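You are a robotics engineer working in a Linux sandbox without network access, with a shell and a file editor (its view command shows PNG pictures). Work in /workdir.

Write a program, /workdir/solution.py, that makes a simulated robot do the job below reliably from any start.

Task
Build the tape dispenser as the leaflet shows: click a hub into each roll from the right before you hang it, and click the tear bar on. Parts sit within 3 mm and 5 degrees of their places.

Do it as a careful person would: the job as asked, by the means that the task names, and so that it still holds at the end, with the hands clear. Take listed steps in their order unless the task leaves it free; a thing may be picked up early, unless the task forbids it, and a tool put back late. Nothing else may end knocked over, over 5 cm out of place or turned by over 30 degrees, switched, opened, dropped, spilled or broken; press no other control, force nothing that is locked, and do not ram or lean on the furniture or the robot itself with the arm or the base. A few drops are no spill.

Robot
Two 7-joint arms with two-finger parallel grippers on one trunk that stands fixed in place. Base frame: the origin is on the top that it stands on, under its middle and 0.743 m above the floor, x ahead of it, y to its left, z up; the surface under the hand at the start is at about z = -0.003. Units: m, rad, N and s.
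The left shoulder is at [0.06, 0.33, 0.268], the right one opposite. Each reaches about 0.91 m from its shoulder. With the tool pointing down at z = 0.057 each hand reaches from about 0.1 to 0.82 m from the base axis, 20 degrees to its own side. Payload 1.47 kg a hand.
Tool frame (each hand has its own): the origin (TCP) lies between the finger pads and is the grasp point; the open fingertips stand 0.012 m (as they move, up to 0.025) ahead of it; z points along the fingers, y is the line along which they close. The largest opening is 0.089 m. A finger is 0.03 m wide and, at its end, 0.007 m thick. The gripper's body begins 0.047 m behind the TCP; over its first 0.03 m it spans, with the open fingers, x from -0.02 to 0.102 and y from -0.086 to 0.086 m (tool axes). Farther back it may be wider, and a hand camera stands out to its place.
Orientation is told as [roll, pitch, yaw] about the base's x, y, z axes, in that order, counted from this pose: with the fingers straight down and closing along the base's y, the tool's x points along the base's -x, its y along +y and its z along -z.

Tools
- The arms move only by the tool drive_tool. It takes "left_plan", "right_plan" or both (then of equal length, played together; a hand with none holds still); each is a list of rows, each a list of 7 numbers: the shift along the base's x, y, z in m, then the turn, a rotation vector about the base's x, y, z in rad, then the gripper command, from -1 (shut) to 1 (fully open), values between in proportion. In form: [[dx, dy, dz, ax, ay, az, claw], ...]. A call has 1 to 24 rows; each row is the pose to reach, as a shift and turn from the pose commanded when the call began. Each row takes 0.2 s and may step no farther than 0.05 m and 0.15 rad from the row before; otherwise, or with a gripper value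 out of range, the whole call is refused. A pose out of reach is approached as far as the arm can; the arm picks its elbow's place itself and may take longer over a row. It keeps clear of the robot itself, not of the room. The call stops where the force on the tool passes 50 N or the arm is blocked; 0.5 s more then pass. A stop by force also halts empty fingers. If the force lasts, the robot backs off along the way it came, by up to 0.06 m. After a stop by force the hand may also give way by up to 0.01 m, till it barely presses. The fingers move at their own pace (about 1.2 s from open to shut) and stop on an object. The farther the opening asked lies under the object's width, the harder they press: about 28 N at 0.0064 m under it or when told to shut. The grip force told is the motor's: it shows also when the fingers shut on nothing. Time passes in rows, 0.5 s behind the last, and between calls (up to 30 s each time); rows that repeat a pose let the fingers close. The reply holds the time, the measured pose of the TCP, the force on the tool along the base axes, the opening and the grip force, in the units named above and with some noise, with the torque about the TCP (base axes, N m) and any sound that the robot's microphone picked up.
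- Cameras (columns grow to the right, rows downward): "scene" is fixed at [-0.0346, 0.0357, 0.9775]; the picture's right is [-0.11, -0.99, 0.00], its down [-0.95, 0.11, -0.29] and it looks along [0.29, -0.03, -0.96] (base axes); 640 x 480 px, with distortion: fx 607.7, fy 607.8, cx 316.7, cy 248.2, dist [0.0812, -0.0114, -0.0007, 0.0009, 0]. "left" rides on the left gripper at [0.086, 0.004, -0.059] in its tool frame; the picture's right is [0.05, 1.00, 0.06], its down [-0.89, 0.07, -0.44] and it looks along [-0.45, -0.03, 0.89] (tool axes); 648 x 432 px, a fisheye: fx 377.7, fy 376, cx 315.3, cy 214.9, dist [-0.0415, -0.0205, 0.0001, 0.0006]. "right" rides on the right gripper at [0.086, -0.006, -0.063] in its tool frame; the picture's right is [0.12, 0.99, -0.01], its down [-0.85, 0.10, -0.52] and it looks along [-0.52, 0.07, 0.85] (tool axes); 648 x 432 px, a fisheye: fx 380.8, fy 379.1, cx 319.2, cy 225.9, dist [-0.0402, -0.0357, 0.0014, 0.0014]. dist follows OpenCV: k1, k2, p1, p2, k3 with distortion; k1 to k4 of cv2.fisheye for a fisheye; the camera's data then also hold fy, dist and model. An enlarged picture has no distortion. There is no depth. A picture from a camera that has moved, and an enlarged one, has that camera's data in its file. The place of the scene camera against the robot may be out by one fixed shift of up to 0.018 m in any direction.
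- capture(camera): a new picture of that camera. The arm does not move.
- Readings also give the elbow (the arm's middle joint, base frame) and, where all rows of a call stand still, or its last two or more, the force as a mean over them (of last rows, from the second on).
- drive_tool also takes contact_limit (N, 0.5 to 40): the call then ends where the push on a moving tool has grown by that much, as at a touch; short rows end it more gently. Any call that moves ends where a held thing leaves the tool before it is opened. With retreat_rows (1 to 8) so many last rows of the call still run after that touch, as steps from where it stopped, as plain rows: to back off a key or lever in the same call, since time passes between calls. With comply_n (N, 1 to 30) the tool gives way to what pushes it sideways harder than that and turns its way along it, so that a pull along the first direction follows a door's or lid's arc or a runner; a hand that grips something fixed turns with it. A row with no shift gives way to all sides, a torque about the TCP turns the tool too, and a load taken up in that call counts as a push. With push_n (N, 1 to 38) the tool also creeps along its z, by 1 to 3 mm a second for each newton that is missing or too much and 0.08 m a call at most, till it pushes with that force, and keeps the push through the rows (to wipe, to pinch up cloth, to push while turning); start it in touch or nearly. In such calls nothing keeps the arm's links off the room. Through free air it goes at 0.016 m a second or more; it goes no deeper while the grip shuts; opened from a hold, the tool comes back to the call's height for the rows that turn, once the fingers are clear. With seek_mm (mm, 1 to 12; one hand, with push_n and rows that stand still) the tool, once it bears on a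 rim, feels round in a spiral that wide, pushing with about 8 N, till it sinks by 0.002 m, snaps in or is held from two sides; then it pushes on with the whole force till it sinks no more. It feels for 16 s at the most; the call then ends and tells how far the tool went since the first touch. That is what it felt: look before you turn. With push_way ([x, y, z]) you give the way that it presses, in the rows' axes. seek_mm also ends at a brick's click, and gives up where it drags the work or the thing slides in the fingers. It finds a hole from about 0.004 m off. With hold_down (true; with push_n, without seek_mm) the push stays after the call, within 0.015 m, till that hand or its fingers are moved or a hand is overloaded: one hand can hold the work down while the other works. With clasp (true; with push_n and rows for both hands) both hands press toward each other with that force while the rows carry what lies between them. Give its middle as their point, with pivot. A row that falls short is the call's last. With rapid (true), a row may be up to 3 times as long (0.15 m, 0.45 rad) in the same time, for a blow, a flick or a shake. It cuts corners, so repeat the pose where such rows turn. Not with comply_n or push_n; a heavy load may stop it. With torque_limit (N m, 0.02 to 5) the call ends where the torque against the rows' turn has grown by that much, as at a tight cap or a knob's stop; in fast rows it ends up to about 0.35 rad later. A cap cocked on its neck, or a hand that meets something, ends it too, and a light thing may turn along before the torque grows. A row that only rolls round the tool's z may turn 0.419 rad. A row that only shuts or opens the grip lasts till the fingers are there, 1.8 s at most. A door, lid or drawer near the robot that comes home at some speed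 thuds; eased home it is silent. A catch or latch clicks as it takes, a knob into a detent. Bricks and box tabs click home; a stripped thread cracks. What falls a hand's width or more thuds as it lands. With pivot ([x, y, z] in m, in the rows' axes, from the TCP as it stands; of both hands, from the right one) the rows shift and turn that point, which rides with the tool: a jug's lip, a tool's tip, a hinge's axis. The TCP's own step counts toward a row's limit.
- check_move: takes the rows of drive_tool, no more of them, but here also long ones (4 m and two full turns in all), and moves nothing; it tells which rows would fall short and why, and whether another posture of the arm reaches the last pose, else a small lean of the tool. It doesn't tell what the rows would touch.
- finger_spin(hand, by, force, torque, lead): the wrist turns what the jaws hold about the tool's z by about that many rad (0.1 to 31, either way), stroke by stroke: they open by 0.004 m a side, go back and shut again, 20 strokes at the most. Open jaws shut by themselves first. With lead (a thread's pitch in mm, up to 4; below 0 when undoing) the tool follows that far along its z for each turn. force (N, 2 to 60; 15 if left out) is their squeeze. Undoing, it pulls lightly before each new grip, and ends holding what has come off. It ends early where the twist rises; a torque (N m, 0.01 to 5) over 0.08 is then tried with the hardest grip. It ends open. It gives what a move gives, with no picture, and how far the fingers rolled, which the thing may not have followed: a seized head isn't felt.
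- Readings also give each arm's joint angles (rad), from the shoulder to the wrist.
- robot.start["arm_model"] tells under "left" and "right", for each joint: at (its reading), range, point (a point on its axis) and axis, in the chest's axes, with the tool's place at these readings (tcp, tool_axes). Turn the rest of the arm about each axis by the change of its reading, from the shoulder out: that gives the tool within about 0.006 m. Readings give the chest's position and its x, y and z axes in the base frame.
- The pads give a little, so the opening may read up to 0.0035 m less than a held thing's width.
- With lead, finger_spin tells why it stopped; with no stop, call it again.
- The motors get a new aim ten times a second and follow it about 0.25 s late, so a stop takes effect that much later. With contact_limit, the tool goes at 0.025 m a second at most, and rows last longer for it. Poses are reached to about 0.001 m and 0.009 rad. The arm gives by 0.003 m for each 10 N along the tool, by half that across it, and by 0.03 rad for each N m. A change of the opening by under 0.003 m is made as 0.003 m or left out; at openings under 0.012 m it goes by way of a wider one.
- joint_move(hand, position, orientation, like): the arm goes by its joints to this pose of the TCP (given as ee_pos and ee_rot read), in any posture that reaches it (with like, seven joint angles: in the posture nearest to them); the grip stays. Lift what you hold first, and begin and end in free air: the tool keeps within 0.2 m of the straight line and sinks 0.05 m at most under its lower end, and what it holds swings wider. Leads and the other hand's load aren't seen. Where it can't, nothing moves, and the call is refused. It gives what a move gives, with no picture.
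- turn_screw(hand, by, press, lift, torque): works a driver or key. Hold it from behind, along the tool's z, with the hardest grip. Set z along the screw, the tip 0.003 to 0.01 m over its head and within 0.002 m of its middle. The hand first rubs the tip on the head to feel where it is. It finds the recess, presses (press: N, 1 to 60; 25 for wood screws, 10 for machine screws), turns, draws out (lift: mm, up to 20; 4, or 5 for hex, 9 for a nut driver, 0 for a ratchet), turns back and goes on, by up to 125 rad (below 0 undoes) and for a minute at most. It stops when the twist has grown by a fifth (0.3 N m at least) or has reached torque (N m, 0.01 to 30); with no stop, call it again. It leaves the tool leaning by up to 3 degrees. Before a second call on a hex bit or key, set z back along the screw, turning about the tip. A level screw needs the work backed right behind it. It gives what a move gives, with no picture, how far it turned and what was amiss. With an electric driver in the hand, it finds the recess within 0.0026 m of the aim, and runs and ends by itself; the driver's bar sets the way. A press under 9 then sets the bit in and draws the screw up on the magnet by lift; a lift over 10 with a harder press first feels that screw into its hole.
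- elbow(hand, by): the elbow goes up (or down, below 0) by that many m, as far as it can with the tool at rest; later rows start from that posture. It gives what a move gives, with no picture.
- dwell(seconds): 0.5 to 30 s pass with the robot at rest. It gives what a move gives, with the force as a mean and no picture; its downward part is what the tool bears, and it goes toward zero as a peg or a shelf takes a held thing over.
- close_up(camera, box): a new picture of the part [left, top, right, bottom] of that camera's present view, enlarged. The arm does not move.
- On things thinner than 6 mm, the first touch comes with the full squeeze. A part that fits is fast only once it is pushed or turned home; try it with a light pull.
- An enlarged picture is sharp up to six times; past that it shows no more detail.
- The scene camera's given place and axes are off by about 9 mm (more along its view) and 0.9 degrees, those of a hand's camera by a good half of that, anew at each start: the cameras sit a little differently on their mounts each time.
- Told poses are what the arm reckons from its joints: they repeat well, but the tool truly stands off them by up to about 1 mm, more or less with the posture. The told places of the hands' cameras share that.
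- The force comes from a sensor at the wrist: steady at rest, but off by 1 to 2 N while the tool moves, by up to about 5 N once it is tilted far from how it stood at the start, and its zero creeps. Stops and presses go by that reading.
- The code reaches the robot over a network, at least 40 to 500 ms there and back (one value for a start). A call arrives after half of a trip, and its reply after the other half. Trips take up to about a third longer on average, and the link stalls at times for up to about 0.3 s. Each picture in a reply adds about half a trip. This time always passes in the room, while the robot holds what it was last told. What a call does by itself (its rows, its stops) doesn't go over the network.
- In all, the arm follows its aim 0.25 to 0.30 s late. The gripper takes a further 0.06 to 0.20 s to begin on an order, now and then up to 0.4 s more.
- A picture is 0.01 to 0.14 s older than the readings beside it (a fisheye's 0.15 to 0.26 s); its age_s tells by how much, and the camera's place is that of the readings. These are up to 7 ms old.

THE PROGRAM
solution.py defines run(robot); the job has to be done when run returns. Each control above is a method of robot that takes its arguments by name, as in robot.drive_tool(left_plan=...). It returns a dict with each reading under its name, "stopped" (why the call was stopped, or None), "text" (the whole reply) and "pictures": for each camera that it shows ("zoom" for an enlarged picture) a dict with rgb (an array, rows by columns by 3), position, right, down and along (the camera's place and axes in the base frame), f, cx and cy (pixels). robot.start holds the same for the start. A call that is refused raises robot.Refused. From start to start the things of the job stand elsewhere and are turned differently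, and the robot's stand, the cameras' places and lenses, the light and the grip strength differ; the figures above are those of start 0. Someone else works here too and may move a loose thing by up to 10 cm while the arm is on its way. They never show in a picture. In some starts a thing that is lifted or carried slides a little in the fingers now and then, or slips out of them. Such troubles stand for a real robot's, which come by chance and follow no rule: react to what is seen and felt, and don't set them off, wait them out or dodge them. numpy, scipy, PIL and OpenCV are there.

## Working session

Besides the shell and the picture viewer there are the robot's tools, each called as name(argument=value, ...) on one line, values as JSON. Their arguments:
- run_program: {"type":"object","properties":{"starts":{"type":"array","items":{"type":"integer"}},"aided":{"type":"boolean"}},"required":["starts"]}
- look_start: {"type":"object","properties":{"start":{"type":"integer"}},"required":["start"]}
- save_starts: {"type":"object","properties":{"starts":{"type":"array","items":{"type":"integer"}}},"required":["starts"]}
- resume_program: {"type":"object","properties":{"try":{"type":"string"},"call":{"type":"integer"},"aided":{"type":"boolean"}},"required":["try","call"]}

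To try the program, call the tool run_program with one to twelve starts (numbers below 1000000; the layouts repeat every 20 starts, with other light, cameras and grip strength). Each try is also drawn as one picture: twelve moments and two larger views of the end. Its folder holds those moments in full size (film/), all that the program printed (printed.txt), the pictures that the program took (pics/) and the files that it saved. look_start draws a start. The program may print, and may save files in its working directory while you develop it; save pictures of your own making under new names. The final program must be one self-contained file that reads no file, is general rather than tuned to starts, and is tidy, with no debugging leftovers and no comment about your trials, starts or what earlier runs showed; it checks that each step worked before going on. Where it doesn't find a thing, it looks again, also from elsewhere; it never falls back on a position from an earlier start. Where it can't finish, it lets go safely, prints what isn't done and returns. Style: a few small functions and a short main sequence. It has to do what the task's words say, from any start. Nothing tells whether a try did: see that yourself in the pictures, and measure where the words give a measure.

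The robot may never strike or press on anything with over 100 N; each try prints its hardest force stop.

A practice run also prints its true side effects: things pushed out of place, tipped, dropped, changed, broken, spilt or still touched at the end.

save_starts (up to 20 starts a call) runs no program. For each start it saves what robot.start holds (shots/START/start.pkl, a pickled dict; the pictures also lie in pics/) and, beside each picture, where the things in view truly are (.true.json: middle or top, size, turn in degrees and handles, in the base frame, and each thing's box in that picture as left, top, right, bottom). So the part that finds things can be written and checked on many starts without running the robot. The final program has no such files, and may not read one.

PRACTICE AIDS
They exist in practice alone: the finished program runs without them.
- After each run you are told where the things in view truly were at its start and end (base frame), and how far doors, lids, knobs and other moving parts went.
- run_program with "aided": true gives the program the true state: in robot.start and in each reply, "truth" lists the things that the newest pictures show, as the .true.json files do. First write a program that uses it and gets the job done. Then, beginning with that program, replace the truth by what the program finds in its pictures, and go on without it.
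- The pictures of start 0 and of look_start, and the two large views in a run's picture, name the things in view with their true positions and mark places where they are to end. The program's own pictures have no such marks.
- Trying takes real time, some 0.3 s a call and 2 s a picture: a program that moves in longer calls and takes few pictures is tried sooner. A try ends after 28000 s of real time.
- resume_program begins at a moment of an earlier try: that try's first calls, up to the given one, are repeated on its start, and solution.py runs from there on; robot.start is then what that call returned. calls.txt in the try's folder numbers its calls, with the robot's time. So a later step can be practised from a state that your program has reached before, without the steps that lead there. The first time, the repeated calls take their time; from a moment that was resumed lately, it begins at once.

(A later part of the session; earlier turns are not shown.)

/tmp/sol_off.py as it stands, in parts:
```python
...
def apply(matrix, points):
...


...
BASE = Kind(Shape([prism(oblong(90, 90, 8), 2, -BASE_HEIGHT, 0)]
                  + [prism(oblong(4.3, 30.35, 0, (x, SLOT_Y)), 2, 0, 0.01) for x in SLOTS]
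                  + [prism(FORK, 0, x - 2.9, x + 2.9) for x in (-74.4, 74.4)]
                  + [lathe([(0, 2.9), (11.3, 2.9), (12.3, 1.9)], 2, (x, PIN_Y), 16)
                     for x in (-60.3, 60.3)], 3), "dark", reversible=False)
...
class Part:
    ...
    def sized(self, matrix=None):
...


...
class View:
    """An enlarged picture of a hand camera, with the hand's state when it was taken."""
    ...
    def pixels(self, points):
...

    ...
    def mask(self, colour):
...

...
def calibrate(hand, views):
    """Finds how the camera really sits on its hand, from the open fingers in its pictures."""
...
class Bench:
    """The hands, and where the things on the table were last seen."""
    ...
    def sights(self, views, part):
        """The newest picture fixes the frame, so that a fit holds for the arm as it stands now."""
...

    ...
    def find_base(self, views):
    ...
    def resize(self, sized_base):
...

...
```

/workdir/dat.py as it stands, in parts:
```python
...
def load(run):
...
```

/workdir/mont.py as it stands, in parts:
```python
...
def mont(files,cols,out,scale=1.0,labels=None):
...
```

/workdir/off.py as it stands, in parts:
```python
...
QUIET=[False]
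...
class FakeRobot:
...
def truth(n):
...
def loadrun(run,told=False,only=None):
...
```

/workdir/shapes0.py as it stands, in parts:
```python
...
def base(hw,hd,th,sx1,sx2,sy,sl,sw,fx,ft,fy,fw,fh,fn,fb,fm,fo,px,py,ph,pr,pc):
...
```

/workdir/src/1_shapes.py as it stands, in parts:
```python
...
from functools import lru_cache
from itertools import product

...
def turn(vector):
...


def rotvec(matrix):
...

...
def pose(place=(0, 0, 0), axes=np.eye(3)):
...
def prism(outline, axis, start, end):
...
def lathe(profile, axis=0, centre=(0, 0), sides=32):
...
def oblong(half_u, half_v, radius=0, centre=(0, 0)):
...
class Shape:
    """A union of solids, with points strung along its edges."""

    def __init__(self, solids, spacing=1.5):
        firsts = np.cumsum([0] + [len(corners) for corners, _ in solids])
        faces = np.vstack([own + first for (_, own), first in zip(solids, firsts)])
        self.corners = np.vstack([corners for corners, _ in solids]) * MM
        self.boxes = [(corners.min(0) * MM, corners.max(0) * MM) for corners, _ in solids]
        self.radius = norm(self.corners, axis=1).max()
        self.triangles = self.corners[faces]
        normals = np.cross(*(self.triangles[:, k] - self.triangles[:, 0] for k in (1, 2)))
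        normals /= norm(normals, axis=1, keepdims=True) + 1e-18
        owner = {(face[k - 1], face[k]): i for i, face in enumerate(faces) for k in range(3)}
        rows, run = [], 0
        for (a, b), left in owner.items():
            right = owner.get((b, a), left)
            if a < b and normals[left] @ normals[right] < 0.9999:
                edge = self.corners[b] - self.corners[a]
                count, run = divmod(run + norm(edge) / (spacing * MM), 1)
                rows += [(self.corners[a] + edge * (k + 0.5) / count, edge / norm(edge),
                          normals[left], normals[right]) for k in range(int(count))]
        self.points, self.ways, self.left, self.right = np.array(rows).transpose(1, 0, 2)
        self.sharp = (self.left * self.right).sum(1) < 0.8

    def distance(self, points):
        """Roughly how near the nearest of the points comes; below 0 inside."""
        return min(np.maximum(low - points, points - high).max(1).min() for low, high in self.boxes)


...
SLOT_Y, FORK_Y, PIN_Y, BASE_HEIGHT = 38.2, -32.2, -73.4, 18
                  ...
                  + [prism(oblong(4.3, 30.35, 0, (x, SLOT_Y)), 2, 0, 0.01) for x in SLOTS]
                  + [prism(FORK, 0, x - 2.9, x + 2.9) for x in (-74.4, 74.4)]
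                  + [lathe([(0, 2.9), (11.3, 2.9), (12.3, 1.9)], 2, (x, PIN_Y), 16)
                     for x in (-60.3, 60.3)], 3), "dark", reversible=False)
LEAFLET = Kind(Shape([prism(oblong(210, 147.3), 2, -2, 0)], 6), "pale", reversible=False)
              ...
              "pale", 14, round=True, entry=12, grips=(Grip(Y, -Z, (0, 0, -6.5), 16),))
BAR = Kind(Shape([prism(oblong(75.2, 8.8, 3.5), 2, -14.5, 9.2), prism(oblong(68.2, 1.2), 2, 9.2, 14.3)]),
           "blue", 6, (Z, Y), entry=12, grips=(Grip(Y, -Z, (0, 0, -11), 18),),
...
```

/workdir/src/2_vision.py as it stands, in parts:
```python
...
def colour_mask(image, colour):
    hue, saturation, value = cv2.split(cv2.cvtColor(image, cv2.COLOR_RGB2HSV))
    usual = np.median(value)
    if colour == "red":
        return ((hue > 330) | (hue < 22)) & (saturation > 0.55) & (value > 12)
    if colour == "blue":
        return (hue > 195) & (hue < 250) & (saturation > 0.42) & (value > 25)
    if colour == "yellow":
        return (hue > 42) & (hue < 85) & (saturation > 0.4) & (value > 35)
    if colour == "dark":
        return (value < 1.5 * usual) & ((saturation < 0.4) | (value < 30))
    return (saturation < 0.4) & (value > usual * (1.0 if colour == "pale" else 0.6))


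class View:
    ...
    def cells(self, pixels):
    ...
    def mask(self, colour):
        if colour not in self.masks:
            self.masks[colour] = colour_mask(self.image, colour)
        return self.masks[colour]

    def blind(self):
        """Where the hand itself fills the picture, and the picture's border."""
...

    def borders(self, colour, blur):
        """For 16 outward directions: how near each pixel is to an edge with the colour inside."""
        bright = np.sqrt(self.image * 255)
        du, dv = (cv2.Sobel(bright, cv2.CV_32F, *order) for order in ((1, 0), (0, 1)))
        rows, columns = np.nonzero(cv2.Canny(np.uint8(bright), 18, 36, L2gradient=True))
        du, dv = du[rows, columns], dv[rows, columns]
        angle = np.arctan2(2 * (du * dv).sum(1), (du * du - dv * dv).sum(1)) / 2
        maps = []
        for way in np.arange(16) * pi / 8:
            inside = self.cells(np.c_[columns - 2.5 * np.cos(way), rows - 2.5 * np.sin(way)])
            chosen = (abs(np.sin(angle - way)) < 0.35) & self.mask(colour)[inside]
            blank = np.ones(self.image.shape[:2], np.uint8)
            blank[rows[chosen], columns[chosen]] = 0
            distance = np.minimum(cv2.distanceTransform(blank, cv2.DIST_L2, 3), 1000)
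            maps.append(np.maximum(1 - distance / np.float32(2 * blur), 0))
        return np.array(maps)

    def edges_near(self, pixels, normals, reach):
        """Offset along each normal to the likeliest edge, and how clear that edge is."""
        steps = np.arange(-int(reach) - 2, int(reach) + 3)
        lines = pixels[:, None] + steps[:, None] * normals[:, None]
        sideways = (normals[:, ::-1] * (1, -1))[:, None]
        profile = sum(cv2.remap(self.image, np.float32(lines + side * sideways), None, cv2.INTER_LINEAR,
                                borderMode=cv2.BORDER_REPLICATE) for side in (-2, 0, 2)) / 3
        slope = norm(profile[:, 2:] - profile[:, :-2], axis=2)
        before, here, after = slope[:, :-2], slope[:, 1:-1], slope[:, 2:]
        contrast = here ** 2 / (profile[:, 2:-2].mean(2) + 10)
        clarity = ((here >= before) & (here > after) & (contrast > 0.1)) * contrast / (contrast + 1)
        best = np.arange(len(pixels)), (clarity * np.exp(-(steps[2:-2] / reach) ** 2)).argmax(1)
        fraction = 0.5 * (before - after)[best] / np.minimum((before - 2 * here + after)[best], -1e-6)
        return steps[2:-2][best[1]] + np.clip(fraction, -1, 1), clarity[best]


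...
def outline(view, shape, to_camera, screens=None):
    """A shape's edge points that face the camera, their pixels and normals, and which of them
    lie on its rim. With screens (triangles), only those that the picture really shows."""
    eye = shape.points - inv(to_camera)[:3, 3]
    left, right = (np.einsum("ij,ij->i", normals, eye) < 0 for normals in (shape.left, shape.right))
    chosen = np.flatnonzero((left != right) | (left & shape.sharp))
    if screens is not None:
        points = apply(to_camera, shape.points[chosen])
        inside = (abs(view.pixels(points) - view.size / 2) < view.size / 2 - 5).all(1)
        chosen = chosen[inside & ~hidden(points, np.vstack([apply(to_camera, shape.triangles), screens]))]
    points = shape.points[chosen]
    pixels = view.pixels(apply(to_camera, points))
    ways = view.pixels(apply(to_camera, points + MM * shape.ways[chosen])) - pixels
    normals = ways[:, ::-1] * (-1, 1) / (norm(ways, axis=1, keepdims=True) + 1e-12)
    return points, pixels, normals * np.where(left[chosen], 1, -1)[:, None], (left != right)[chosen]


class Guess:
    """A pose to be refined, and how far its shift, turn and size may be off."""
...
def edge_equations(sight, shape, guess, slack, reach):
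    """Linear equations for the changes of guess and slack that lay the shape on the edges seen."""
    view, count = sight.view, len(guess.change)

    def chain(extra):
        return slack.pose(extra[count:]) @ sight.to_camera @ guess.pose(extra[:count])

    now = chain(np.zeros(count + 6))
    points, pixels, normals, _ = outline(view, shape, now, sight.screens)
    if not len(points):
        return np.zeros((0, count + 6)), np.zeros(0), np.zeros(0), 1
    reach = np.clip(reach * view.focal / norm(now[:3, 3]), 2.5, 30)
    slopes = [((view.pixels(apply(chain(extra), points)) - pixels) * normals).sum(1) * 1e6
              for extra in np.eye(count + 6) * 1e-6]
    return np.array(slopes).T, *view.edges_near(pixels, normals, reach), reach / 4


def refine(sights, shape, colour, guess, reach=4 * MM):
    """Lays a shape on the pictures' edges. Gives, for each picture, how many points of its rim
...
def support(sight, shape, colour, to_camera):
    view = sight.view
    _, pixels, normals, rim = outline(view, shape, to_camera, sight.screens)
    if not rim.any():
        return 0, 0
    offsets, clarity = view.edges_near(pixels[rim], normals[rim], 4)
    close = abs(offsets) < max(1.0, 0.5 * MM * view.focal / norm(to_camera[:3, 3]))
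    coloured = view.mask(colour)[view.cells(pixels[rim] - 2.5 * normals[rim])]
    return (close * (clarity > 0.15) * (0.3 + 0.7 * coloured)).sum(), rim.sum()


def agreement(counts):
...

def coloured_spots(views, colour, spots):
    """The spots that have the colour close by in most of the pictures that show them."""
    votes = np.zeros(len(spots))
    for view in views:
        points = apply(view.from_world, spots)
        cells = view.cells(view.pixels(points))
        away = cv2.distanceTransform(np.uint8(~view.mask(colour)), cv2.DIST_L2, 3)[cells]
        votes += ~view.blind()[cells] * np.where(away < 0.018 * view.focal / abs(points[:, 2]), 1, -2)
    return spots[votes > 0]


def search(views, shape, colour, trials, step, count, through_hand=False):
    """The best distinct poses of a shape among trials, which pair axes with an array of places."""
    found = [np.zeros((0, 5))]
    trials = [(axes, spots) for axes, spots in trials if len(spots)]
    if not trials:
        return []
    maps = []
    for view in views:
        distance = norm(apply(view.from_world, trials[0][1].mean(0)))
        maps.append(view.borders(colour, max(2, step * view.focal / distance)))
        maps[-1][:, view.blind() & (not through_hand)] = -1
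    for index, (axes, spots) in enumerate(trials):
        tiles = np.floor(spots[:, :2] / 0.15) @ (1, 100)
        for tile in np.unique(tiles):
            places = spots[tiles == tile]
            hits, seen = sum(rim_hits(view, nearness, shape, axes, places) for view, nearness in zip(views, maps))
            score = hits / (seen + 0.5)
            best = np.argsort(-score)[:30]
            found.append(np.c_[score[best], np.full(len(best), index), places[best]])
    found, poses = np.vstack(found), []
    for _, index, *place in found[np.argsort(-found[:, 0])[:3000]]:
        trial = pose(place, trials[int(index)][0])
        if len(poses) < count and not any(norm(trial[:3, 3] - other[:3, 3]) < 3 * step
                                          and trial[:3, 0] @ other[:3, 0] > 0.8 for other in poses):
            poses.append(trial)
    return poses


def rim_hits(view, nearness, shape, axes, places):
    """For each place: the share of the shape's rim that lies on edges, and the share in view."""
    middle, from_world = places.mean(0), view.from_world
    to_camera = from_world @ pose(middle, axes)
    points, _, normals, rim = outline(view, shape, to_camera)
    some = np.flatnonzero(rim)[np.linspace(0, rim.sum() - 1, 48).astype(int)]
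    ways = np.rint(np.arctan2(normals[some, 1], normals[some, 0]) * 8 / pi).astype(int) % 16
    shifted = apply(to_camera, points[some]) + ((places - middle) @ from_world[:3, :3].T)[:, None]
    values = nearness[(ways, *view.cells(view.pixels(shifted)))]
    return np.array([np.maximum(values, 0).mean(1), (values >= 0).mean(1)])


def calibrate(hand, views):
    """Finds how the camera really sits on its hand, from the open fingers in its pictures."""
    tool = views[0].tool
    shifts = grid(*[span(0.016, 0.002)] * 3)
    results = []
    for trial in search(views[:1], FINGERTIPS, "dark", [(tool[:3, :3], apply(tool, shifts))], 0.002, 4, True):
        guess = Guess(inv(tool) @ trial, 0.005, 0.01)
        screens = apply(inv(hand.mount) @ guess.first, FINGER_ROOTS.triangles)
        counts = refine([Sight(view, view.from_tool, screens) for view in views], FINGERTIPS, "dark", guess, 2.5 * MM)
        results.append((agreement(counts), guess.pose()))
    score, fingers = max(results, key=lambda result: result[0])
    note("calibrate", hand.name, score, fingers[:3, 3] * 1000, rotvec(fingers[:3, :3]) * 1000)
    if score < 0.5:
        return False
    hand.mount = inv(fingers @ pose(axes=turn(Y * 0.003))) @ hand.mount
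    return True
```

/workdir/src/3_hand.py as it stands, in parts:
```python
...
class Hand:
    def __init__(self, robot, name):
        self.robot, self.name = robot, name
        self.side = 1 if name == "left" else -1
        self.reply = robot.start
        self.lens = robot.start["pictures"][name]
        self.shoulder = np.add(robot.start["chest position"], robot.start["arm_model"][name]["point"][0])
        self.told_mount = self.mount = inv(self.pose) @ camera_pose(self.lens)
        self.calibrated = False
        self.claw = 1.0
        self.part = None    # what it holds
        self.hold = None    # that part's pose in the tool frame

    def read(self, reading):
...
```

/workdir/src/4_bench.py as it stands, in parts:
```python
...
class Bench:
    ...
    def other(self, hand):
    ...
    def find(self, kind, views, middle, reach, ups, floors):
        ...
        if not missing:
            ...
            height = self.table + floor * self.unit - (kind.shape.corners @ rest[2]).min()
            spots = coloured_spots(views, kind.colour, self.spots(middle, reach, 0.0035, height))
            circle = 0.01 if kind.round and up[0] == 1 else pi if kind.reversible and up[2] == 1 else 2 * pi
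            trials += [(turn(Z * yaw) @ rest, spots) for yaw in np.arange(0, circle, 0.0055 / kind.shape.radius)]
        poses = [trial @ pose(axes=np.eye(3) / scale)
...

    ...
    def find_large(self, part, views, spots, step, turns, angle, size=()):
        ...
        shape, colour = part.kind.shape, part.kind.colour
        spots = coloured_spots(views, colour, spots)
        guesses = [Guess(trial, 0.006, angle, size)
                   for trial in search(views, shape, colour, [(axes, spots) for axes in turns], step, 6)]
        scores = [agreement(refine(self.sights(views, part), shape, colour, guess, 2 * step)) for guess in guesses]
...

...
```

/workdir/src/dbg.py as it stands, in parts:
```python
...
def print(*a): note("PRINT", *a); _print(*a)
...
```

View /workdir/v/s3.png

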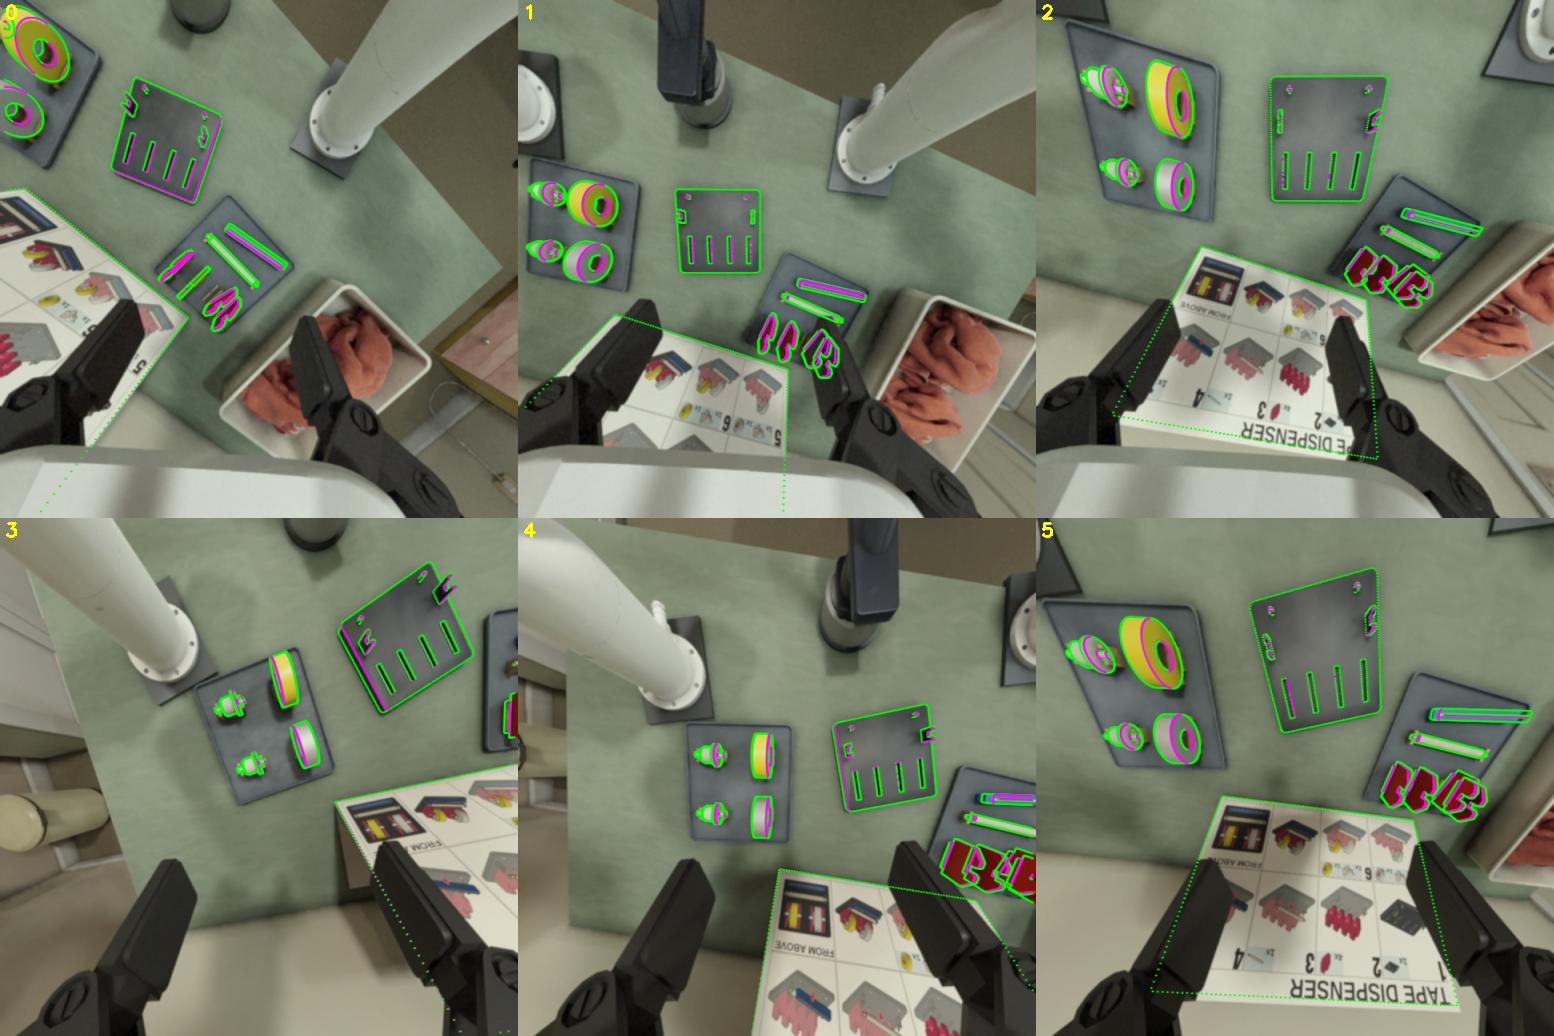

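```bash
cd /workdir && python3 -m cProfile -s tottime t2.py 7 q | head -40
```

```text
7 base [ 0.271 -0.007  0.016] 1.023 148.1 -0.0025 true [0.271, -0.007, 0.021] 1.028 148.0 [-0.004, 0.045] 21.9
leaflet [ 0.551 -0.06   0.129] -100.5 [0.574, -0.063, 0.129] -100.0 3.5
parts time 81.4
   side plate [ 0.741 -0.81  -0.519] [0.262 0.965 0.003] 75.0
   side plate [ 0.741 -0.309 -0.439] [ 0.203  0.979 -0.002] 78.0
   side plate [ 0.628 -0.244 -0.191] [ 0.41   0.912 -0.001] 65.0
   side plate [ 2.181  0.91  -1.033] [0.211 0.977 0.028] 78.0
   tear bar MISSING
   guide roller [ 2.961  9.959 -3.047] [ 0.206  0.979 -0.001] 168.0
   yellow roll [-1.107 -0.062  2.395] [0.095 0.995 0.   ] -5.0
   silver roll [-1.118 -0.522  2.5  ] [ 0.09   0.996 -0.01 ] -5.0
   hub [-0.652 -0.519  2.245] [ 0.088  0.996 -0.013] -5.0
   hub [-1.475 -0.251  1.278] [-0.082 -0.997  0.013] 175.0
         15097241 function calls (15082507 primitive calls) in 108.252 seconds

   Ordered by: internal time

   ncalls  tottime  percall  cumtime  percall filename:lineno(function)
    65360   38.086    0.001   90.796    0.001 sol_off.py:491(rim_hits)
   254914   25.149    0.000   25.149    0.000 sol_off.py:288(pixels)
    73298    9.744    0.000    9.744    0.000 _methods.py:98(_clip)
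   487455    5.410    0.000    5.410    0.000 {method 'reduce' of 'numpy.ufunc' objects}
    69080    3.891    0.000   13.954    0.000 sol_off.py:353(outline)
     1088    2.300    0.002    2.300    0.002 {distanceTransform}
   250238    1.551    0.000    1.551    0.000 sol_off.py:48(apply)
   142196    1.387    0.000    2.372    0.000 _linalg.py:557(inv)
   412317    1.360    0.000    1.360    0.000 {method 'astype' of 'numpy.ndarray' objects}
       62    1.319    0.021    4.842    0.078 sol_off.py:308(borders)
   138160    1.213    0.000    1.213    0.000 {built-in method numpy._core._multiarray_umath.c_einsum}
    66937    0.984    0.000   12.181    0.000 sol_off.py:291(cells)
       12    0.961    0.080   98.048    8.171 sol_off.py:463(search)
     3720    0.935    0.000    3.147    0.001 sol_off.py:346(hidden)
   199868    0.856    0.000    4.370    0.000 _methods.py:117(_mean)
    65387    0.625    0.000    0.907    0.000 function_base.py:26(linspace)
   180949    0.615    0.000    0.615    0.000 {built-in method numpy.array}
    31517    0.527    0.000    0.695    0.000 _index_tricks_impl.py:344(__getitem__)
   207240    0.498    0.000    1.855    0.000 sol_off.py:357(<genexpr>)
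     3765    0.474    0.000    0.488    0.000 _linalg.py:2380(det)
     3422    0.461    0.000    1.452    0.000 sol_off.py:325(edges_near)
    96725    0.457    0.000    1.284    0.000 _linalg.py:2623(norm)
```

```bash
cd /workdir && cat > t3.py <<'EOF'
from off import *
QUIET[0]=True
ims=[]
for n in (3,7,12,17):
    b,views=loadrun(f'008_start{n}',True); T=truth(n)
    for h in b.hands: calibrate(h,[v for v in views if v.hand is h])
    t=[x for x in T if x['name']=='tear bar'][0]; print(t)
    for v in views[:3]:
        c=v.pixels(apply(v.from_world,np.array(t['centre'])))
        im=np.uint8(255*(v.image[...,::-1]/255)**0.7)
        m=np.uint8(v.mask('blue'))*255
        for a in (im,cv2.merge([m,m,m])):
            ims.append(cv2.resize(cv2.getRectSubPix(a,(120,120),tuple(map(float,c))),None,fx=2,fy=2,interpolation=cv2.INTER_CUBIC))
mont(ims,6,'v/a.png',1)
EOF
python3 t3.py
```

```text
{'name': 'tear bar', 'centre': [0.347, 0.292, 0.012], 'size': [0.141, 0.017, 0.027], 'yaw': 83.0, 'tilt': 0, 'foot_top_z': [-0.002, 0.025], 'box': [325, 30, 469, 88]}
{'name': 'tear bar', 'centre': [0.294, 0.211, 0.011], 'size': [0.154, 0.019, 0.03], 'yaw': -113.0, 'tilt': 90, 'foot_top_z': [0.002, 0.021], 'box': [279, -13, 438, 62]}
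{'name': 'tear bar', 'centre': [0.223, 0.228, 0.01], 'size': [0.16, 0.019, 0.031], 'yaw': -70.0, 'tilt': 90, 'foot_top_z': [0.0, 0.019], 'box': [317, -75, 503, 14]}
{'name': 'tear bar', 'centre': [0.288, 0.273, 0.012], 'size': [0.147, 0.018, 0.028], 'yaw': 78.0, 'tilt': 0, 'foot_top_z': [-0.003, 0.026], 'box': [268, 9, 426, 52]}
```

View /workdir/v/a.png

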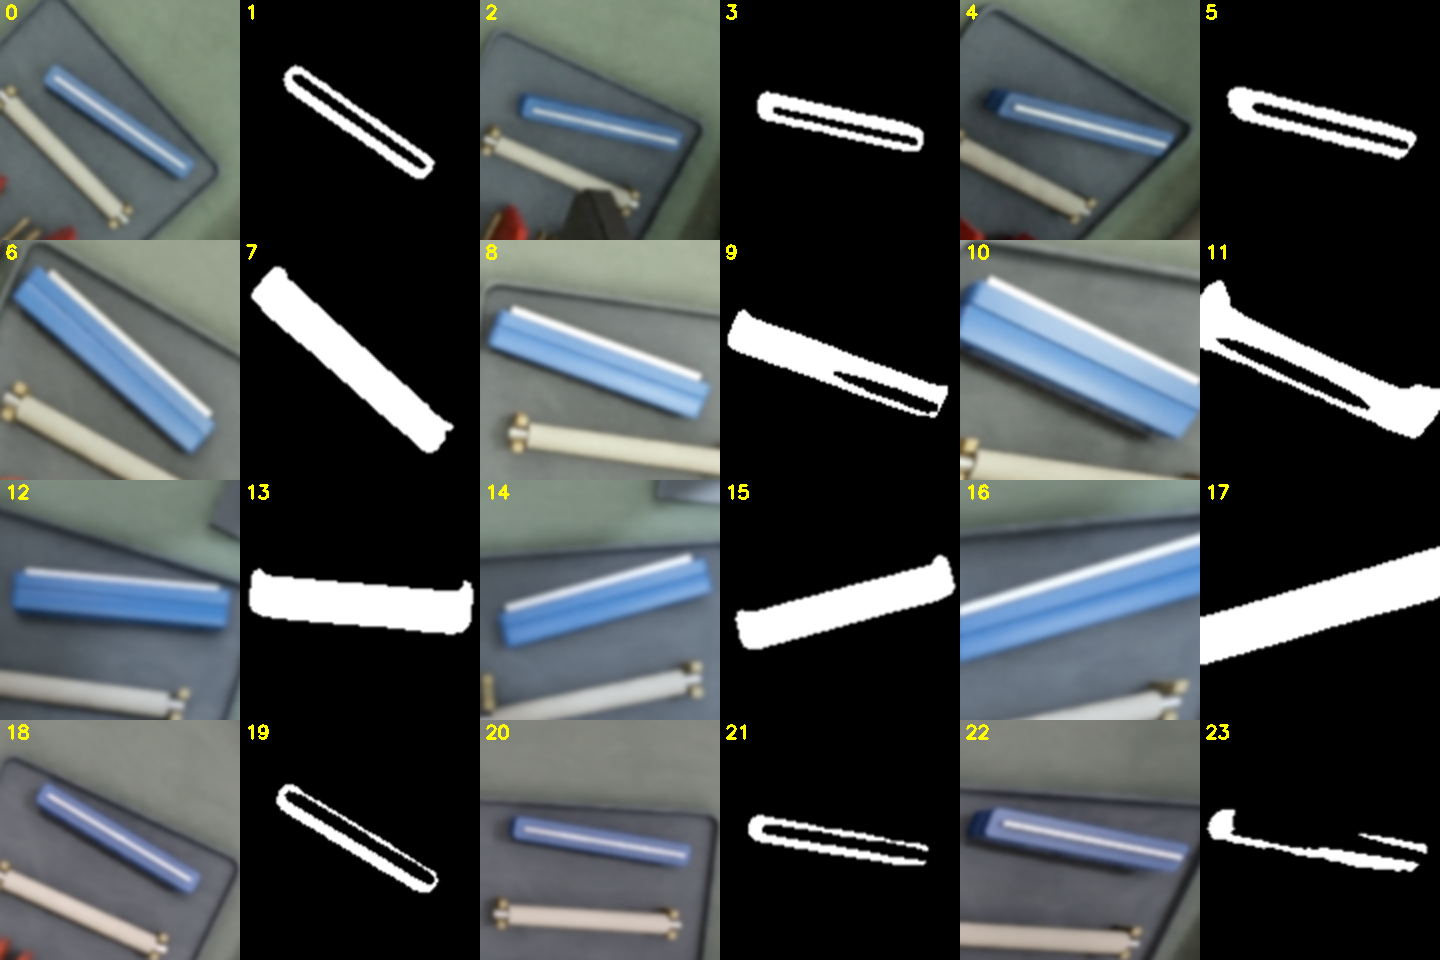

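```bash
cd /workdir && python3 - <<'EOF'
import re
def sub(f,a,b):
    s=open(f).read(); assert s.count(a)==1,(f,a,s.count(a)); open(f,'w').write(s.replace(a,b))
f='src/1_shapes.py'
sub(f,'''    """A union of solids, with points strung along its edges."""

    def __init__(self, solids, spacing=1.5):
        firsts''','''    """A union of solids, with points strung along its edges. Its trim has another colour."""

    def __init__(self, solids, spacing=1.5, trim=()):
        last_plain = sum(len(corners) for corners, _ in solids)
        solids = [*solids, *trim]
        firsts''')
sub(f,'''                          normals[left], normals[right]) for k in range(int(count))]
        self.points, self.ways, self.left, self.right = np.array(rows).transpose(1, 0, 2)
''','''                          normals[left], normals[right]) for k in range(int(count))]
                in_trim += [a >= last_plain] * int(count)
        self.points, self.ways, self.left, self.right = np.array(rows).transpose(1, 0, 2)
        self.trim = np.array(in_trim)
''')
sub(f,"rows, run = [], 0","rows, in_trim, run = [], [], 0")
sub(f,'''for x in (-74.4, 74.4)]
                  + [lathe([(0, 2.9), (11.3, 2.9), (12.3, 1.9)], 2, (x, PIN_Y), 16)
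                     for x in (-60.3, 60.3)], 3), "dark", reversible=False)''','''for x in (-74.4, 74.4)], 3,
                  [lathe([(0, 2.9), (11.3, 2.9), (12.3, 1.9)], 2, (x, PIN_Y), 16) for x in (-60.3, 60.3)]),
            "dark", reversible=False)''')
sub(f,"Shape([prism(oblong(75.2, 8.8, 3.5), 2, -14.5, 9.2), prism(oblong(68.2, 1.2), 2, 9.2, 14.3)])","Shape([prism(oblong(75.2, 8.8, 3.5), 2, -14.5, 9.2)], 2, [prism(oblong(68.2, 1.2), 2, 9.2, 14.3)])")
f='src/2_vision.py'
sub(f,'''(saturation > 0.42) & (value > 25)''','''(saturation > 0.35) & (value > 25)''')
sub(f,"colour_mask(self.image, colour)","colour_mask(self.image * self.hand.balance, colour)")
s=open(f).read()
a=s.index("    def borders("); e=s.index("    def edges_near(")
s=s[:a]+'''    def borders(self, colour):
        """For 16 outward directions: how far each pixel is from an edge with the colour inside."""
        bright = np.sqrt(self.image * 255)
        du, dv = (cv2.Sobel(bright, cv2.CV_32F, *order) for order in ((1, 0), (0, 1)))
        rows, columns = np.nonzero(cv2.Canny(np.uint8(bright), 18, 36, L2gradient=True))
        du, dv = du[rows, columns], dv[rows, columns]
        angle = np.arctan2(2 * (du * dv).sum(1), (du * du - dv * dv).sum(1)) / 2
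        maps = []
        for way in np.arange(16) * pi / 8:
            inside = self.cells(np.c_[columns - 2.5 * np.cos(way), rows - 2.5 * np.sin(way)])
            chosen = (abs(np.sin(angle - way)) < 0.35) & self.mask(colour)[inside]
            blank = np.ones(self.image.shape[:2], np.uint8)
            blank[rows[chosen], columns[chosen]] = 0
            maps.append(np.minimum(cv2.distanceTransform(blank, cv2.DIST_L2, 3), 1000))
        return np.array(maps)

'''+s[e:]
s=s.replace('''    """A shape's edge points that face the camera, their pixels''','''    """Which of a shape's edge points face the camera, their pixels''')
s=s.replace("    return points, pixels, normals * np.where","    return chosen, pixels, normals * np.where")
s=s.replace('''    points, pixels, normals, _ = outline(view, shape, now, sight.screens)
    if not len(points):''','''    chosen, pixels, normals, _ = outline(view, shape, now, sight.screens)
    points = shape.points[chosen]
    if not len(points):''')
s=s.replace("    _, pixels, normals, rim = outline(view, shape, to_camera, sight.screens)","    chosen, pixels, normals, rim = outline(view, shape, to_camera, sight.screens)")
s=s.replace("2.5 * normals[rim])]\n","2.5 * normals[rim])] | shape.trim[chosen[rim]]\n")
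a=s.index("def coloured_spots("); e=s.index("def calibrate(")
s=s[:a]+'''def search(views, shape, colour, trials, step, count, through_hand=False):
    """The best distinct poses of a shape. Trials pair a list of turns with an array of places."""
    maps = [np.where(view.blind() & (not through_hand), np.float32(-1), view.borders(colour)) for view in views]
    found = []
    for turns, spots in trials:
        spots = spots if through_hand else spots[sum(map(votes, views, maps, repeat(spots))) > 0]
        tiles = np.floor(spots[:, :2] / 0.15) @ (1, 100)
        for axes, tile in product(turns, np.unique(tiles)):
            places = spots[tiles == tile]
            tally = np.zeros((2, len(places)))
            for view, distances in zip(views, maps):
                if len(places):
                    tally += rim_hits(view, distances, shape, axes, places, step)
                    alive = tally[0] > 0.3 * tally[1] - 0.12
                    places, tally = places[alive], tally[:, alive]
            score = tally[0] / (tally[1] + 0.5)
            found += [(score[k], places[k], axes) for k in np.argsort(-score)[:30]]
    poses = []
    for _, place, axes in sorted(found, key=lambda item: -item[0]):
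        if len(poses) < count and not any(norm(place - other[:3, 3]) < 3 * step
                                          and axes[:, 0] @ other[:3, 0] > 0.8 for other in poses):
            poses.append(pose(place, axes))
    return poses


def votes(view, distances, spots):
    """For a spot in view: 1 if an edge of the right colour is near, else -2."""
    points = apply(view.from_world, spots)
    away = distances.min(0)[view.cells(view.pixels(points))]
    return (away >= 0) * np.where(away < 0.028 * view.focal / abs(points[:, 2]), 1, -2)


def rim_hits(view, distances, shape, axes, places, step):
    """For each place: the share of the shape's rim that lies on edges, and the share in view."""
    middle, from_world = places.mean(0), view.from_world
    to_camera = from_world @ pose(middle, axes)
    chosen, _, normals, rim = outline(view, shape, to_camera)
    some = np.flatnonzero(rim & ~shape.trim[chosen])
    some = some[np.arange(48) * len(some) // 48]
    ways = np.rint(np.arctan2(normals[some, 1], normals[some, 0]) * 8 / pi).astype(int) % 16
    x, y, z = (np.float32(apply(to_camera, shape.points[chosen[some]])).T[:, :, None]
               + np.float32(from_world[:3, :3] @ (places - middle).T)[:, None])
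    zoom = np.float32(view.focal) / np.maximum(z, 0.002)
    columns, rows = (np.clip(value * zoom + float(centre + 0.5), 0, int(size - 1)).astype(int)
                     for value, centre, size in zip((x, y), view.centre, view.size))
    away = distances[ways[:, None], rows, columns]
    hits = np.maximum(1 - away / np.maximum(4, 2 * step * zoom), 0)
    return np.array([(hits * (away >= 0)).mean(0), (away >= 0).mean(0)])


'''+s[e:]
s=s.replace("[(tool[:3, :3], apply(tool, shifts))]","[([tool[:3, :3]], apply(tool, shifts))]")
s=s.replace('''    tool = views[0].tool
''','''    colours = np.vstack([view.image[::4, ::4].reshape(-1, 3) for view in views])
    white = colours[colours.min(1) > np.percentile(colours.min(1), 85)].mean(0)
    hand.balance = white.mean() / white
    tool = views[0].tool
''')
s=s.replace("Finds how the camera really sits on its hand, from the open fingers in its pictures.","Finds the camera's colour cast and, from the open fingers, how it really sits on its hand.")
s=s.replace("rotvec(fingers[:3, :3]) * 1000)","rotvec(fingers[:3, :3]) * 1000, hand.balance)")
open(f,'w').write(s)
sub('src/1_shapes.py',"import product","import product, repeat")
sub('src/3_hand.py',"        self.calibrated = False\n","        self.balance = 1.0\n")
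f='src/4_bench.py'
sub(f,"spots = coloured_spots(views, kind.colour, self.spots(middle, reach, 0.0035, height))\n            ","")
sub(f,"trials += [(turn(Z * yaw) @ rest, spots) for yaw in np.arange(0, circle, 0.0055 / kind.shape.radius)]","trials.append(([turn(Z * yaw) @ rest for yaw in np.arange(0, circle, 0.0055 / kind.shape.radius)],\n                           self.spots(middle, reach, 0.0035, height)))")
sub(f,"        spots = coloured_spots(views, colour, spots)\n","")
sub(f,"[(axes, spots) for axes in turns]","[(turns, spots)]")
EOF
python3 t2.py 7 & python3 t2.py 17 > /tmp/o17; wait; cat /tmp/o17
```

```text
calibrate left 0.916 [8.589 2.605 -3.301] [-1.987 -1.545 -3.259] [0.940 0.960 1.118]
calibrate right 0.894 [-5.553 -2.157 -0.134] [-1.226 2.406 -0.477] [0.942 0.958 1.118]
find base [0.791 0.373 0.453 0.495 0.383 0.239]
7 base [ 0.271 -0.007  0.016] 1.022 148.1 -0.0024 true [0.271, -0.007, 0.021] 1.028 148.0 [-0.004, 0.045] 5.2
find leaflet [0.909 0.614 0.522 0.379 0.587 0.577]
leaflet [ 0.551 -0.06   0.129] -100.5 [0.574, -0.063, 0.129] -100.0 1.9
find side plate [0.746 0.795 0.652 0.339 0.494 0.428] [0.430 0.159 0.041]
find side plate [0.746 0.876 0.339 0.494 0.514 0.381] [0.442 0.182 0.041]
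find side plate [0.765 0.339 0.494 0.405 0.333 0.292] [0.451 0.255 0.041]
find side plate [0.485 0.789 0.491 0.329 0.305] [0.464 0.284 0.040]
find tear bar [0.526 0.528 0.395 0.366 0.351 0.451] [0.293 0.201 0.018]
find tear bar [0.589 0.838 0.718 0.573 0.700 0.569] [0.294 0.211 0.010]
find guide roller [0.798 0.761 0.688 0.637 0.630 0.615] [0.359 0.236 0.016]
find yellow roll [0.889 0.335 0.248 0.207 0.168 0.246] [0.234 -0.209 0.045]
find silver roll [0.851 0.371 0.302 0.334 0.334 0.303] [0.353 -0.220 0.046]
find hub [0.851 0.794 0.395 0.365 0.437 0.261] [0.344 -0.328 0.032]
find hub [0.794 0.395 0.437 0.261 0.467 0.319] [0.226 -0.317 0.031]
parts time 16.1
   side plate [ 0.724 -0.858 -0.473] [0.262 0.965 0.003] 75.0
   side plate [ 0.708 -0.372 -0.381] [ 0.203  0.979 -0.003] 78.0
   side plate [ 0.627 -0.295 -0.169] [ 0.41   0.912 -0.001] 65.0
   side plate [ 2.072  0.749 -0.89 ] [0.21  0.977 0.028] 78.0
   tear bar [-0.23   0.304 -1.072] [-0.398 -0.917 -0.002] -113.0
   guide roller [ 2.983  9.838 -3.043] [0.206 0.979 0.001] 168.0
   yellow roll [-1.05  -0.066  2.435] [0.095 0.995 0.   ] -5.0
   silver roll [-1.071 -0.531  2.543] [ 0.089  0.996 -0.01 ] -5.0
   hub [-0.6   -0.53   2.295] [ 0.089  0.996 -0.013] -5.0
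   hub [-1.409 -0.247  1.326] [-0.082 -0.997  0.013] 175.0
calibrate left 0.874 [1.220 0.398 -2.704] [13.622 -1.870 -6.675] [0.926 1.015 1.069]
calibrate right 0.921 [1.088 8.338 -1.899] [4.177 -3.576 -3.381] [0.884 1.031 1.113]
find base [0.830 0.514 0.404 0.369 0.408 0.269]
17 base [0.216 0.017 0.013] 0.968 83.1 -0.0048 true [0.216, 0.017, 0.015] 0.978 83.0 [-0.008, 0.038] 3.9
find leaflet [0.933 0.650 0.600 0.626 0.574 0.413]
leaflet [ 0.562 -0.123  0.125] -97.7 [0.586, -0.127, 0.124] -98.0 1.6
find side plate [0.749 0.682 0.607 0.532 0.402 0.409] [0.433 0.207 0.037]
find side plate [0.682 0.855 0.593 0.402 0.554 0.544] [0.438 0.227 0.037]
find side plate [0.682 0.659 0.554 0.544 0.447 0.350] [0.447 0.323 0.038]
find side plate [0.659 0.554 0.544 0.350 0.354] [0.448 0.256 0.037]
find tear bar [0.759 0.660 0.637 0.623 0.575 0.562] [0.287 0.271 0.014]
find guide roller [0.883 0.753 0.765 0.695 0.553 0.687] [0.354 0.261 0.012]
find yellow roll [0.869 0.318 0.304 0.316 0.204 0.244] [0.233 -0.188 0.040]
find silver roll [0.799 0.397 0.366 0.331 0.385] [0.346 -0.201 0.039]
find hub [0.827 0.730 0.461 0.394 0.355 0.385] [0.333 -0.304 0.026]
find hub [0.730 0.394 0.355] [0.220 -0.290 0.028]
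parts time 12.2
   side plate [-1.768 -1.462  3.171] [0.097 0.995 0.004] 85.0
   side plate [-1.98  -1.8    3.135] [ 0.101  0.995 -0.013] 84.0
   side plate [-3.103 -2.776  4.146] [ 0.088  0.996 -0.015] -95.0
   side plate [-1.396 -0.731  2.776] [0.319 0.948 0.01 ] 71.0
   tear bar [-0.813 -1.645  2.103] [ 0.2    0.98  -0.008] 78.0
   guide roller [-0.606 -0.531 -1.396] [ 0.102  0.995 -0.013] -6.0
   yellow roll [-0.071  1.092  3.979] [ 0.12   0.993 -0.003] -7.0
   silver roll [-0.974  1.915  3.477] [ 0.114  0.993 -0.01 ] 173.0
   hub [-0.761  1.496  1.778] [ 0.114  0.993 -0.018] -7.0
   hub [-1.598  2.126  4.073] [-0.117 -0.993  0.011] -7.0
```

```bash
cd /workdir && cat > ed.py <<'EOF'
def sub(f,a,b):
    f='/workdir/src/'+f if '/' not in f else f
    s=open(f).read(); assert s.count(a)==1,(f,a,s.count(a)); open(f,'w').write(s.replace(a,b))
def between(f,a,e,new):
    f='/workdir/src/'+f if '/' not in f else f
    s=open(f).read(); assert s.count(a)==1,(f,a,s.count(a)); i=s.index(a); j=s.index(e,i+len(a)) if e else len(s); open(f,'w').write(s[:i]+new+s[j:])
EOF
python3 - <<'EOF'
from ed import *
f='2_vision.py'
sub(f,"    return (close * (clarity > 0.15) * (0.3 + 0.7 * coloured)).sum(), rim.sum()\n","""    return worth(normals[rim]) @ (close * (clarity > 0.15) * (0.3 + 0.7 * coloured)) * rim.sum(), rim.sum()


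def worth(normals):
    \"\"\"Weights for points of a rim that give a long part's short ends their due.\"\"\"
    weights = 1 / len(normals) + (normals @ inv(normals.T @ normals + 5 * np.eye(2)) * normals).sum(1)
    return weights / weights.sum()
""")
sub(f,"some = some[np.arange(48) * len(some) // 48]","some = some[np.searchsorted(np.cumsum(worth(normals[some])), np.linspace(0.01, 0.99, 48))]")
EOF
cat > t4.py <<'EOF'
from off import *
QUIET[0]=True
for n in (3,4,7,9,12,17):
    b,views=loadrun(f'008_start{n}',True); T=truth(n)
    for h in b.hands: calibrate(h,[v for v in views if v.hand is h])
    b.find_base(views); tb=[x for x in T if 'base' in x['name']][0]
    ts=np.mean([x['size'][2]/.162 for x in T if 'roller' in x['name']]+[tb['size'][0]/.18]+[x['size'][0]/.15 for x in T if 'bar' in x['name']])
    m0=[h.mount for h in b.hands]; out=[]
    for bias in (-0.006,-0.003,0,0.003):
        for h,m in zip(b.hands,m0): h.mount=pose(axes=turn(-Y*bias))@m
        g=Guess(b.base.sized(),0.004,0.05*Z+0.001,0.02); c=refine(b.sights(views,b.base),BASE.shape,'dark',g)
        P=g.pose(); s=norm(P[:3,0]); out.append(f'{agreement(c):.2f} ds {s-ts:.4f} dz {(P[2,3]-0.018*ts-tb["foot_top_z"][0])*1000:.1f} dx {(P[0,3]-tb["centre"][0])*1000:.1f}')
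    print(n,' | '.join(out))
EOF
python3 t4.py
```

```text
3 0.80 ds -0.0091 dz 3.8 dx 0.8 | 0.81 ds -0.0093 dz 3.5 dx -0.5 | 0.81 ds -0.0090 dz 3.0 dx 0.4 | 0.79 ds -0.0087 dz 2.2 dx 1.1
4 0.60 ds -0.0130 dz 5.3 dx -2.3 | 0.60 ds -0.0126 dz 5.1 dx -1.5 | 0.60 ds -0.0124 dz 4.8 dx -0.5 | 0.66 ds -0.0191 dz 7.9 dx -0.3
7 0.79 ds -0.0069 dz 2.5 dx -1.9 | 0.78 ds -0.0066 dz 2.1 dx -1.0 | 0.75 ds -0.0099 dz 2.9 dx -0.1 | 0.75 ds -0.0095 dz 2.4 dx 0.7
9 0.78 ds -0.0092 dz 3.3 dx -1.1 | 0.77 ds -0.0089 dz 2.5 dx -0.3 | 0.77 ds -0.0086 dz 1.7 dx 0.5 | 0.77 ds -0.0082 dz 0.9 dx 1.3
12 0.76 ds -0.0074 dz 3.3 dx -1.4 | 0.77 ds -0.0067 dz 3.1 dx -0.4 | 0.77 ds -0.0058 dz 2.9 dx 0.5 | 0.77 ds -0.0052 dz 2.9 dx 1.4
17 0.78 ds -0.0107 dz 4.6 dx -1.9 | 0.82 ds -0.0102 dz 3.7 dx -1.3 | 0.82 ds -0.0097 dz 3.0 dx -0.5 | 0.82 ds -0.0092 dz 2.3 dx 0.3
```

```bash
cd /workdir && cat >> off.py <<'EOF'
def load6(n):
    import dat
    L,T=dat.load(f'006_start{n}'); b=Bench(FakeRobot(n)); views=[]
    for e in L:
        h=b.left if e['hand']=='left' else b.right
        h.reply=dict(h.reply); h.reply[h.name+'_width']=e['width']
        w=View(e['pic'],h); w.tag=e['tag']; w.width=e['width']; views.append(w)
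    return b,views
def true_scale(T): return np.mean([x['size'][2]/.162 for x in T if 'roller' in x['name']]+[x['size'][0]/.18 for x in T if 'base' in x['name']]+[x['size'][0]/.15 for x in T if 'bar' in x['name']])
EOF
cat > t5.py <<'EOF'
from off import *
for n in (1,2,6,8,11):
    b,views=load6(n); T=truth(n)
    if n==1: print([(v.hand.name[0],v.tag,int(v.focal)) for v in views])
    sv=[v for v in views if 'survey' in str(v.tag)]
    QUIET[0]=False
    for h in b.hands: calibrate(h,[v for v in sv if v.hand is h])
    QUIET[0]=True
    b.find_base(sv); tb=[x for x in T if 'base' in x['name']][0]; ts=true_scale(T); out=[]
    for vs in (sv,[v for v in views if 'base' in str(v.tag) and v.hand is b.left],[v for v in views if 'base' in str(v.tag) and v.hand is b.right]):
        if not vs: continue
        g=Guess(b.base.sized(),0.004,0.05*Z+0.001,0.02); c=refine(b.sights(vs,b.base),BASE.shape,'dark',g)
        P=g.pose(); s=norm(P[:3,0]); out.append(f'{len(vs)} {agreement(c):.2f} ds {s-ts:.4f} dz {(P[2,3]-0.018*ts-tb["foot_top_z"][0])*1000:.1f} dx {(P[0,3]-tb["centre"][0])*1000:.1f}')
    print(n,' | '.join(out))
EOF
python3 t5.py
```

```text
[('l', 'survey', 283), ('l', 'survey', 283), ('l', 'survey', 283), ('l', 'leaflet', 219), ('l', 'base', 505), ('l', 'fork', 1048), ('l', 'base', 443), ('l', 'base', 559), ('l', 'fork', 1819), ('l', 'base', 385), ('l', 'side plate', 963), ('l', 'side plate', 962), ('l', 'tear bar', 637), ('l', 'tear bar', 632), ('l', 'guide roller', 636), ('l', 'guide roller', 635), ('l', 'finger', 594), ('l', 'finger', 319), ('l', 'fingers', 334), ('l', 'fingers', 493), ('l', 'fingers', 651), ('r', 'survey', 259), ('r', 'survey', 259), ('r', 'survey', 259), ('r', 'base', 514), ('r', 'fork', 1650), ('r', 'base', 452), ('r', 'base', 572), ('r', 'fork',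 1178), ('r', 'base', 397), ('r', 'tape hub', 968), ('r', 'tape hub', 965), ('r', 'silver', 969), ('r', 'silver', 969), ('r', 'finger', 665), ('r', 'finger', 566), ('r', 'fingers', 376), ('r', 'fingers', 540), ('r', 'fingers', 701)]
calibrate left 0.891 [3.297 -1.189 1.436] [0.965 -1.130 -12.220] [0.908 0.974 1.147]
calibrate right 0.911 [2.188 -0.015 -10.059] [-5.780 7.045 -4.659] [0.975 0.975 1.054]
1 6 0.78 ds -0.0042 dz 0.3 dx -0.8 | 4 0.87 ds -0.0056 dz 1.0 dx -0.1 | 4 0.89 ds -0.0046 dz 1.1 dx 0.4
calibrate left 0.886 [3.605 -2.878 -1.157] [-0.828 0.557 -0.713] [0.998 0.995 1.007]
calibrate right 0.882 [0.394 0.322 3.063] [-0.250 -5.400 -3.144] [0.978 1.010 1.012]
2 6 0.84 ds -0.0052 dz 1.4 dx 0.4 | 4 0.90 ds 0.0042 dz -0.4 dx 0.4 | 4 0.84 ds -0.0020 dz -0.1 dx 0.4
calibrate left 0.889 [4.434 6.188 -4.253] [-7.404 -2.385 8.862] [0.982 1.015 1.004]
calibrate right 0.891 [-9.609 2.060 -0.810] [6.704 -4.720 -4.401] [0.983 1.019 0.998]
6 6 0.82 ds -0.0049 dz 0.7 dx 1.0 | 4 0.88 ds -0.0023 dz 1.1 dx 1.5 | 4 0.83 ds -0.0007 dz 0.0 dx 0.1
calibrate left 0.887 [4.614 1.809 0.956] [1.113 -1.026 -6.239] [0.918 0.996 1.104]
calibrate right 0.908 [-8.154 -3.377 7.488] [0.474 -4.513 -1.819] [0.928 1.012 1.070]
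8 6 0.82 ds -0.0033 dz 1.6 dx -0.1 | 4 0.90 ds 0.0000 dz 0.7 dx 0.3 | 4 0.86 ds 0.0018 dz 0.2 dx -0.4
calibrate left 0.930 [-0.248 2.001 -1.534] [-6.685 -6.693 -10.385] [0.953 0.953 1.109]
calibrate right 0.872 [0.481 2.851 3.047] [6.264 2.028 -9.462] [0.992 0.937 1.081]
11 6 0.82 ds -0.0033 dz -1.2 dx 0.3 | 4 0.91 ds -0.0019 dz -0.0 dx -0.1 | 4 0.88 ds -0.0040 dz 0.0 dx 0.3
```

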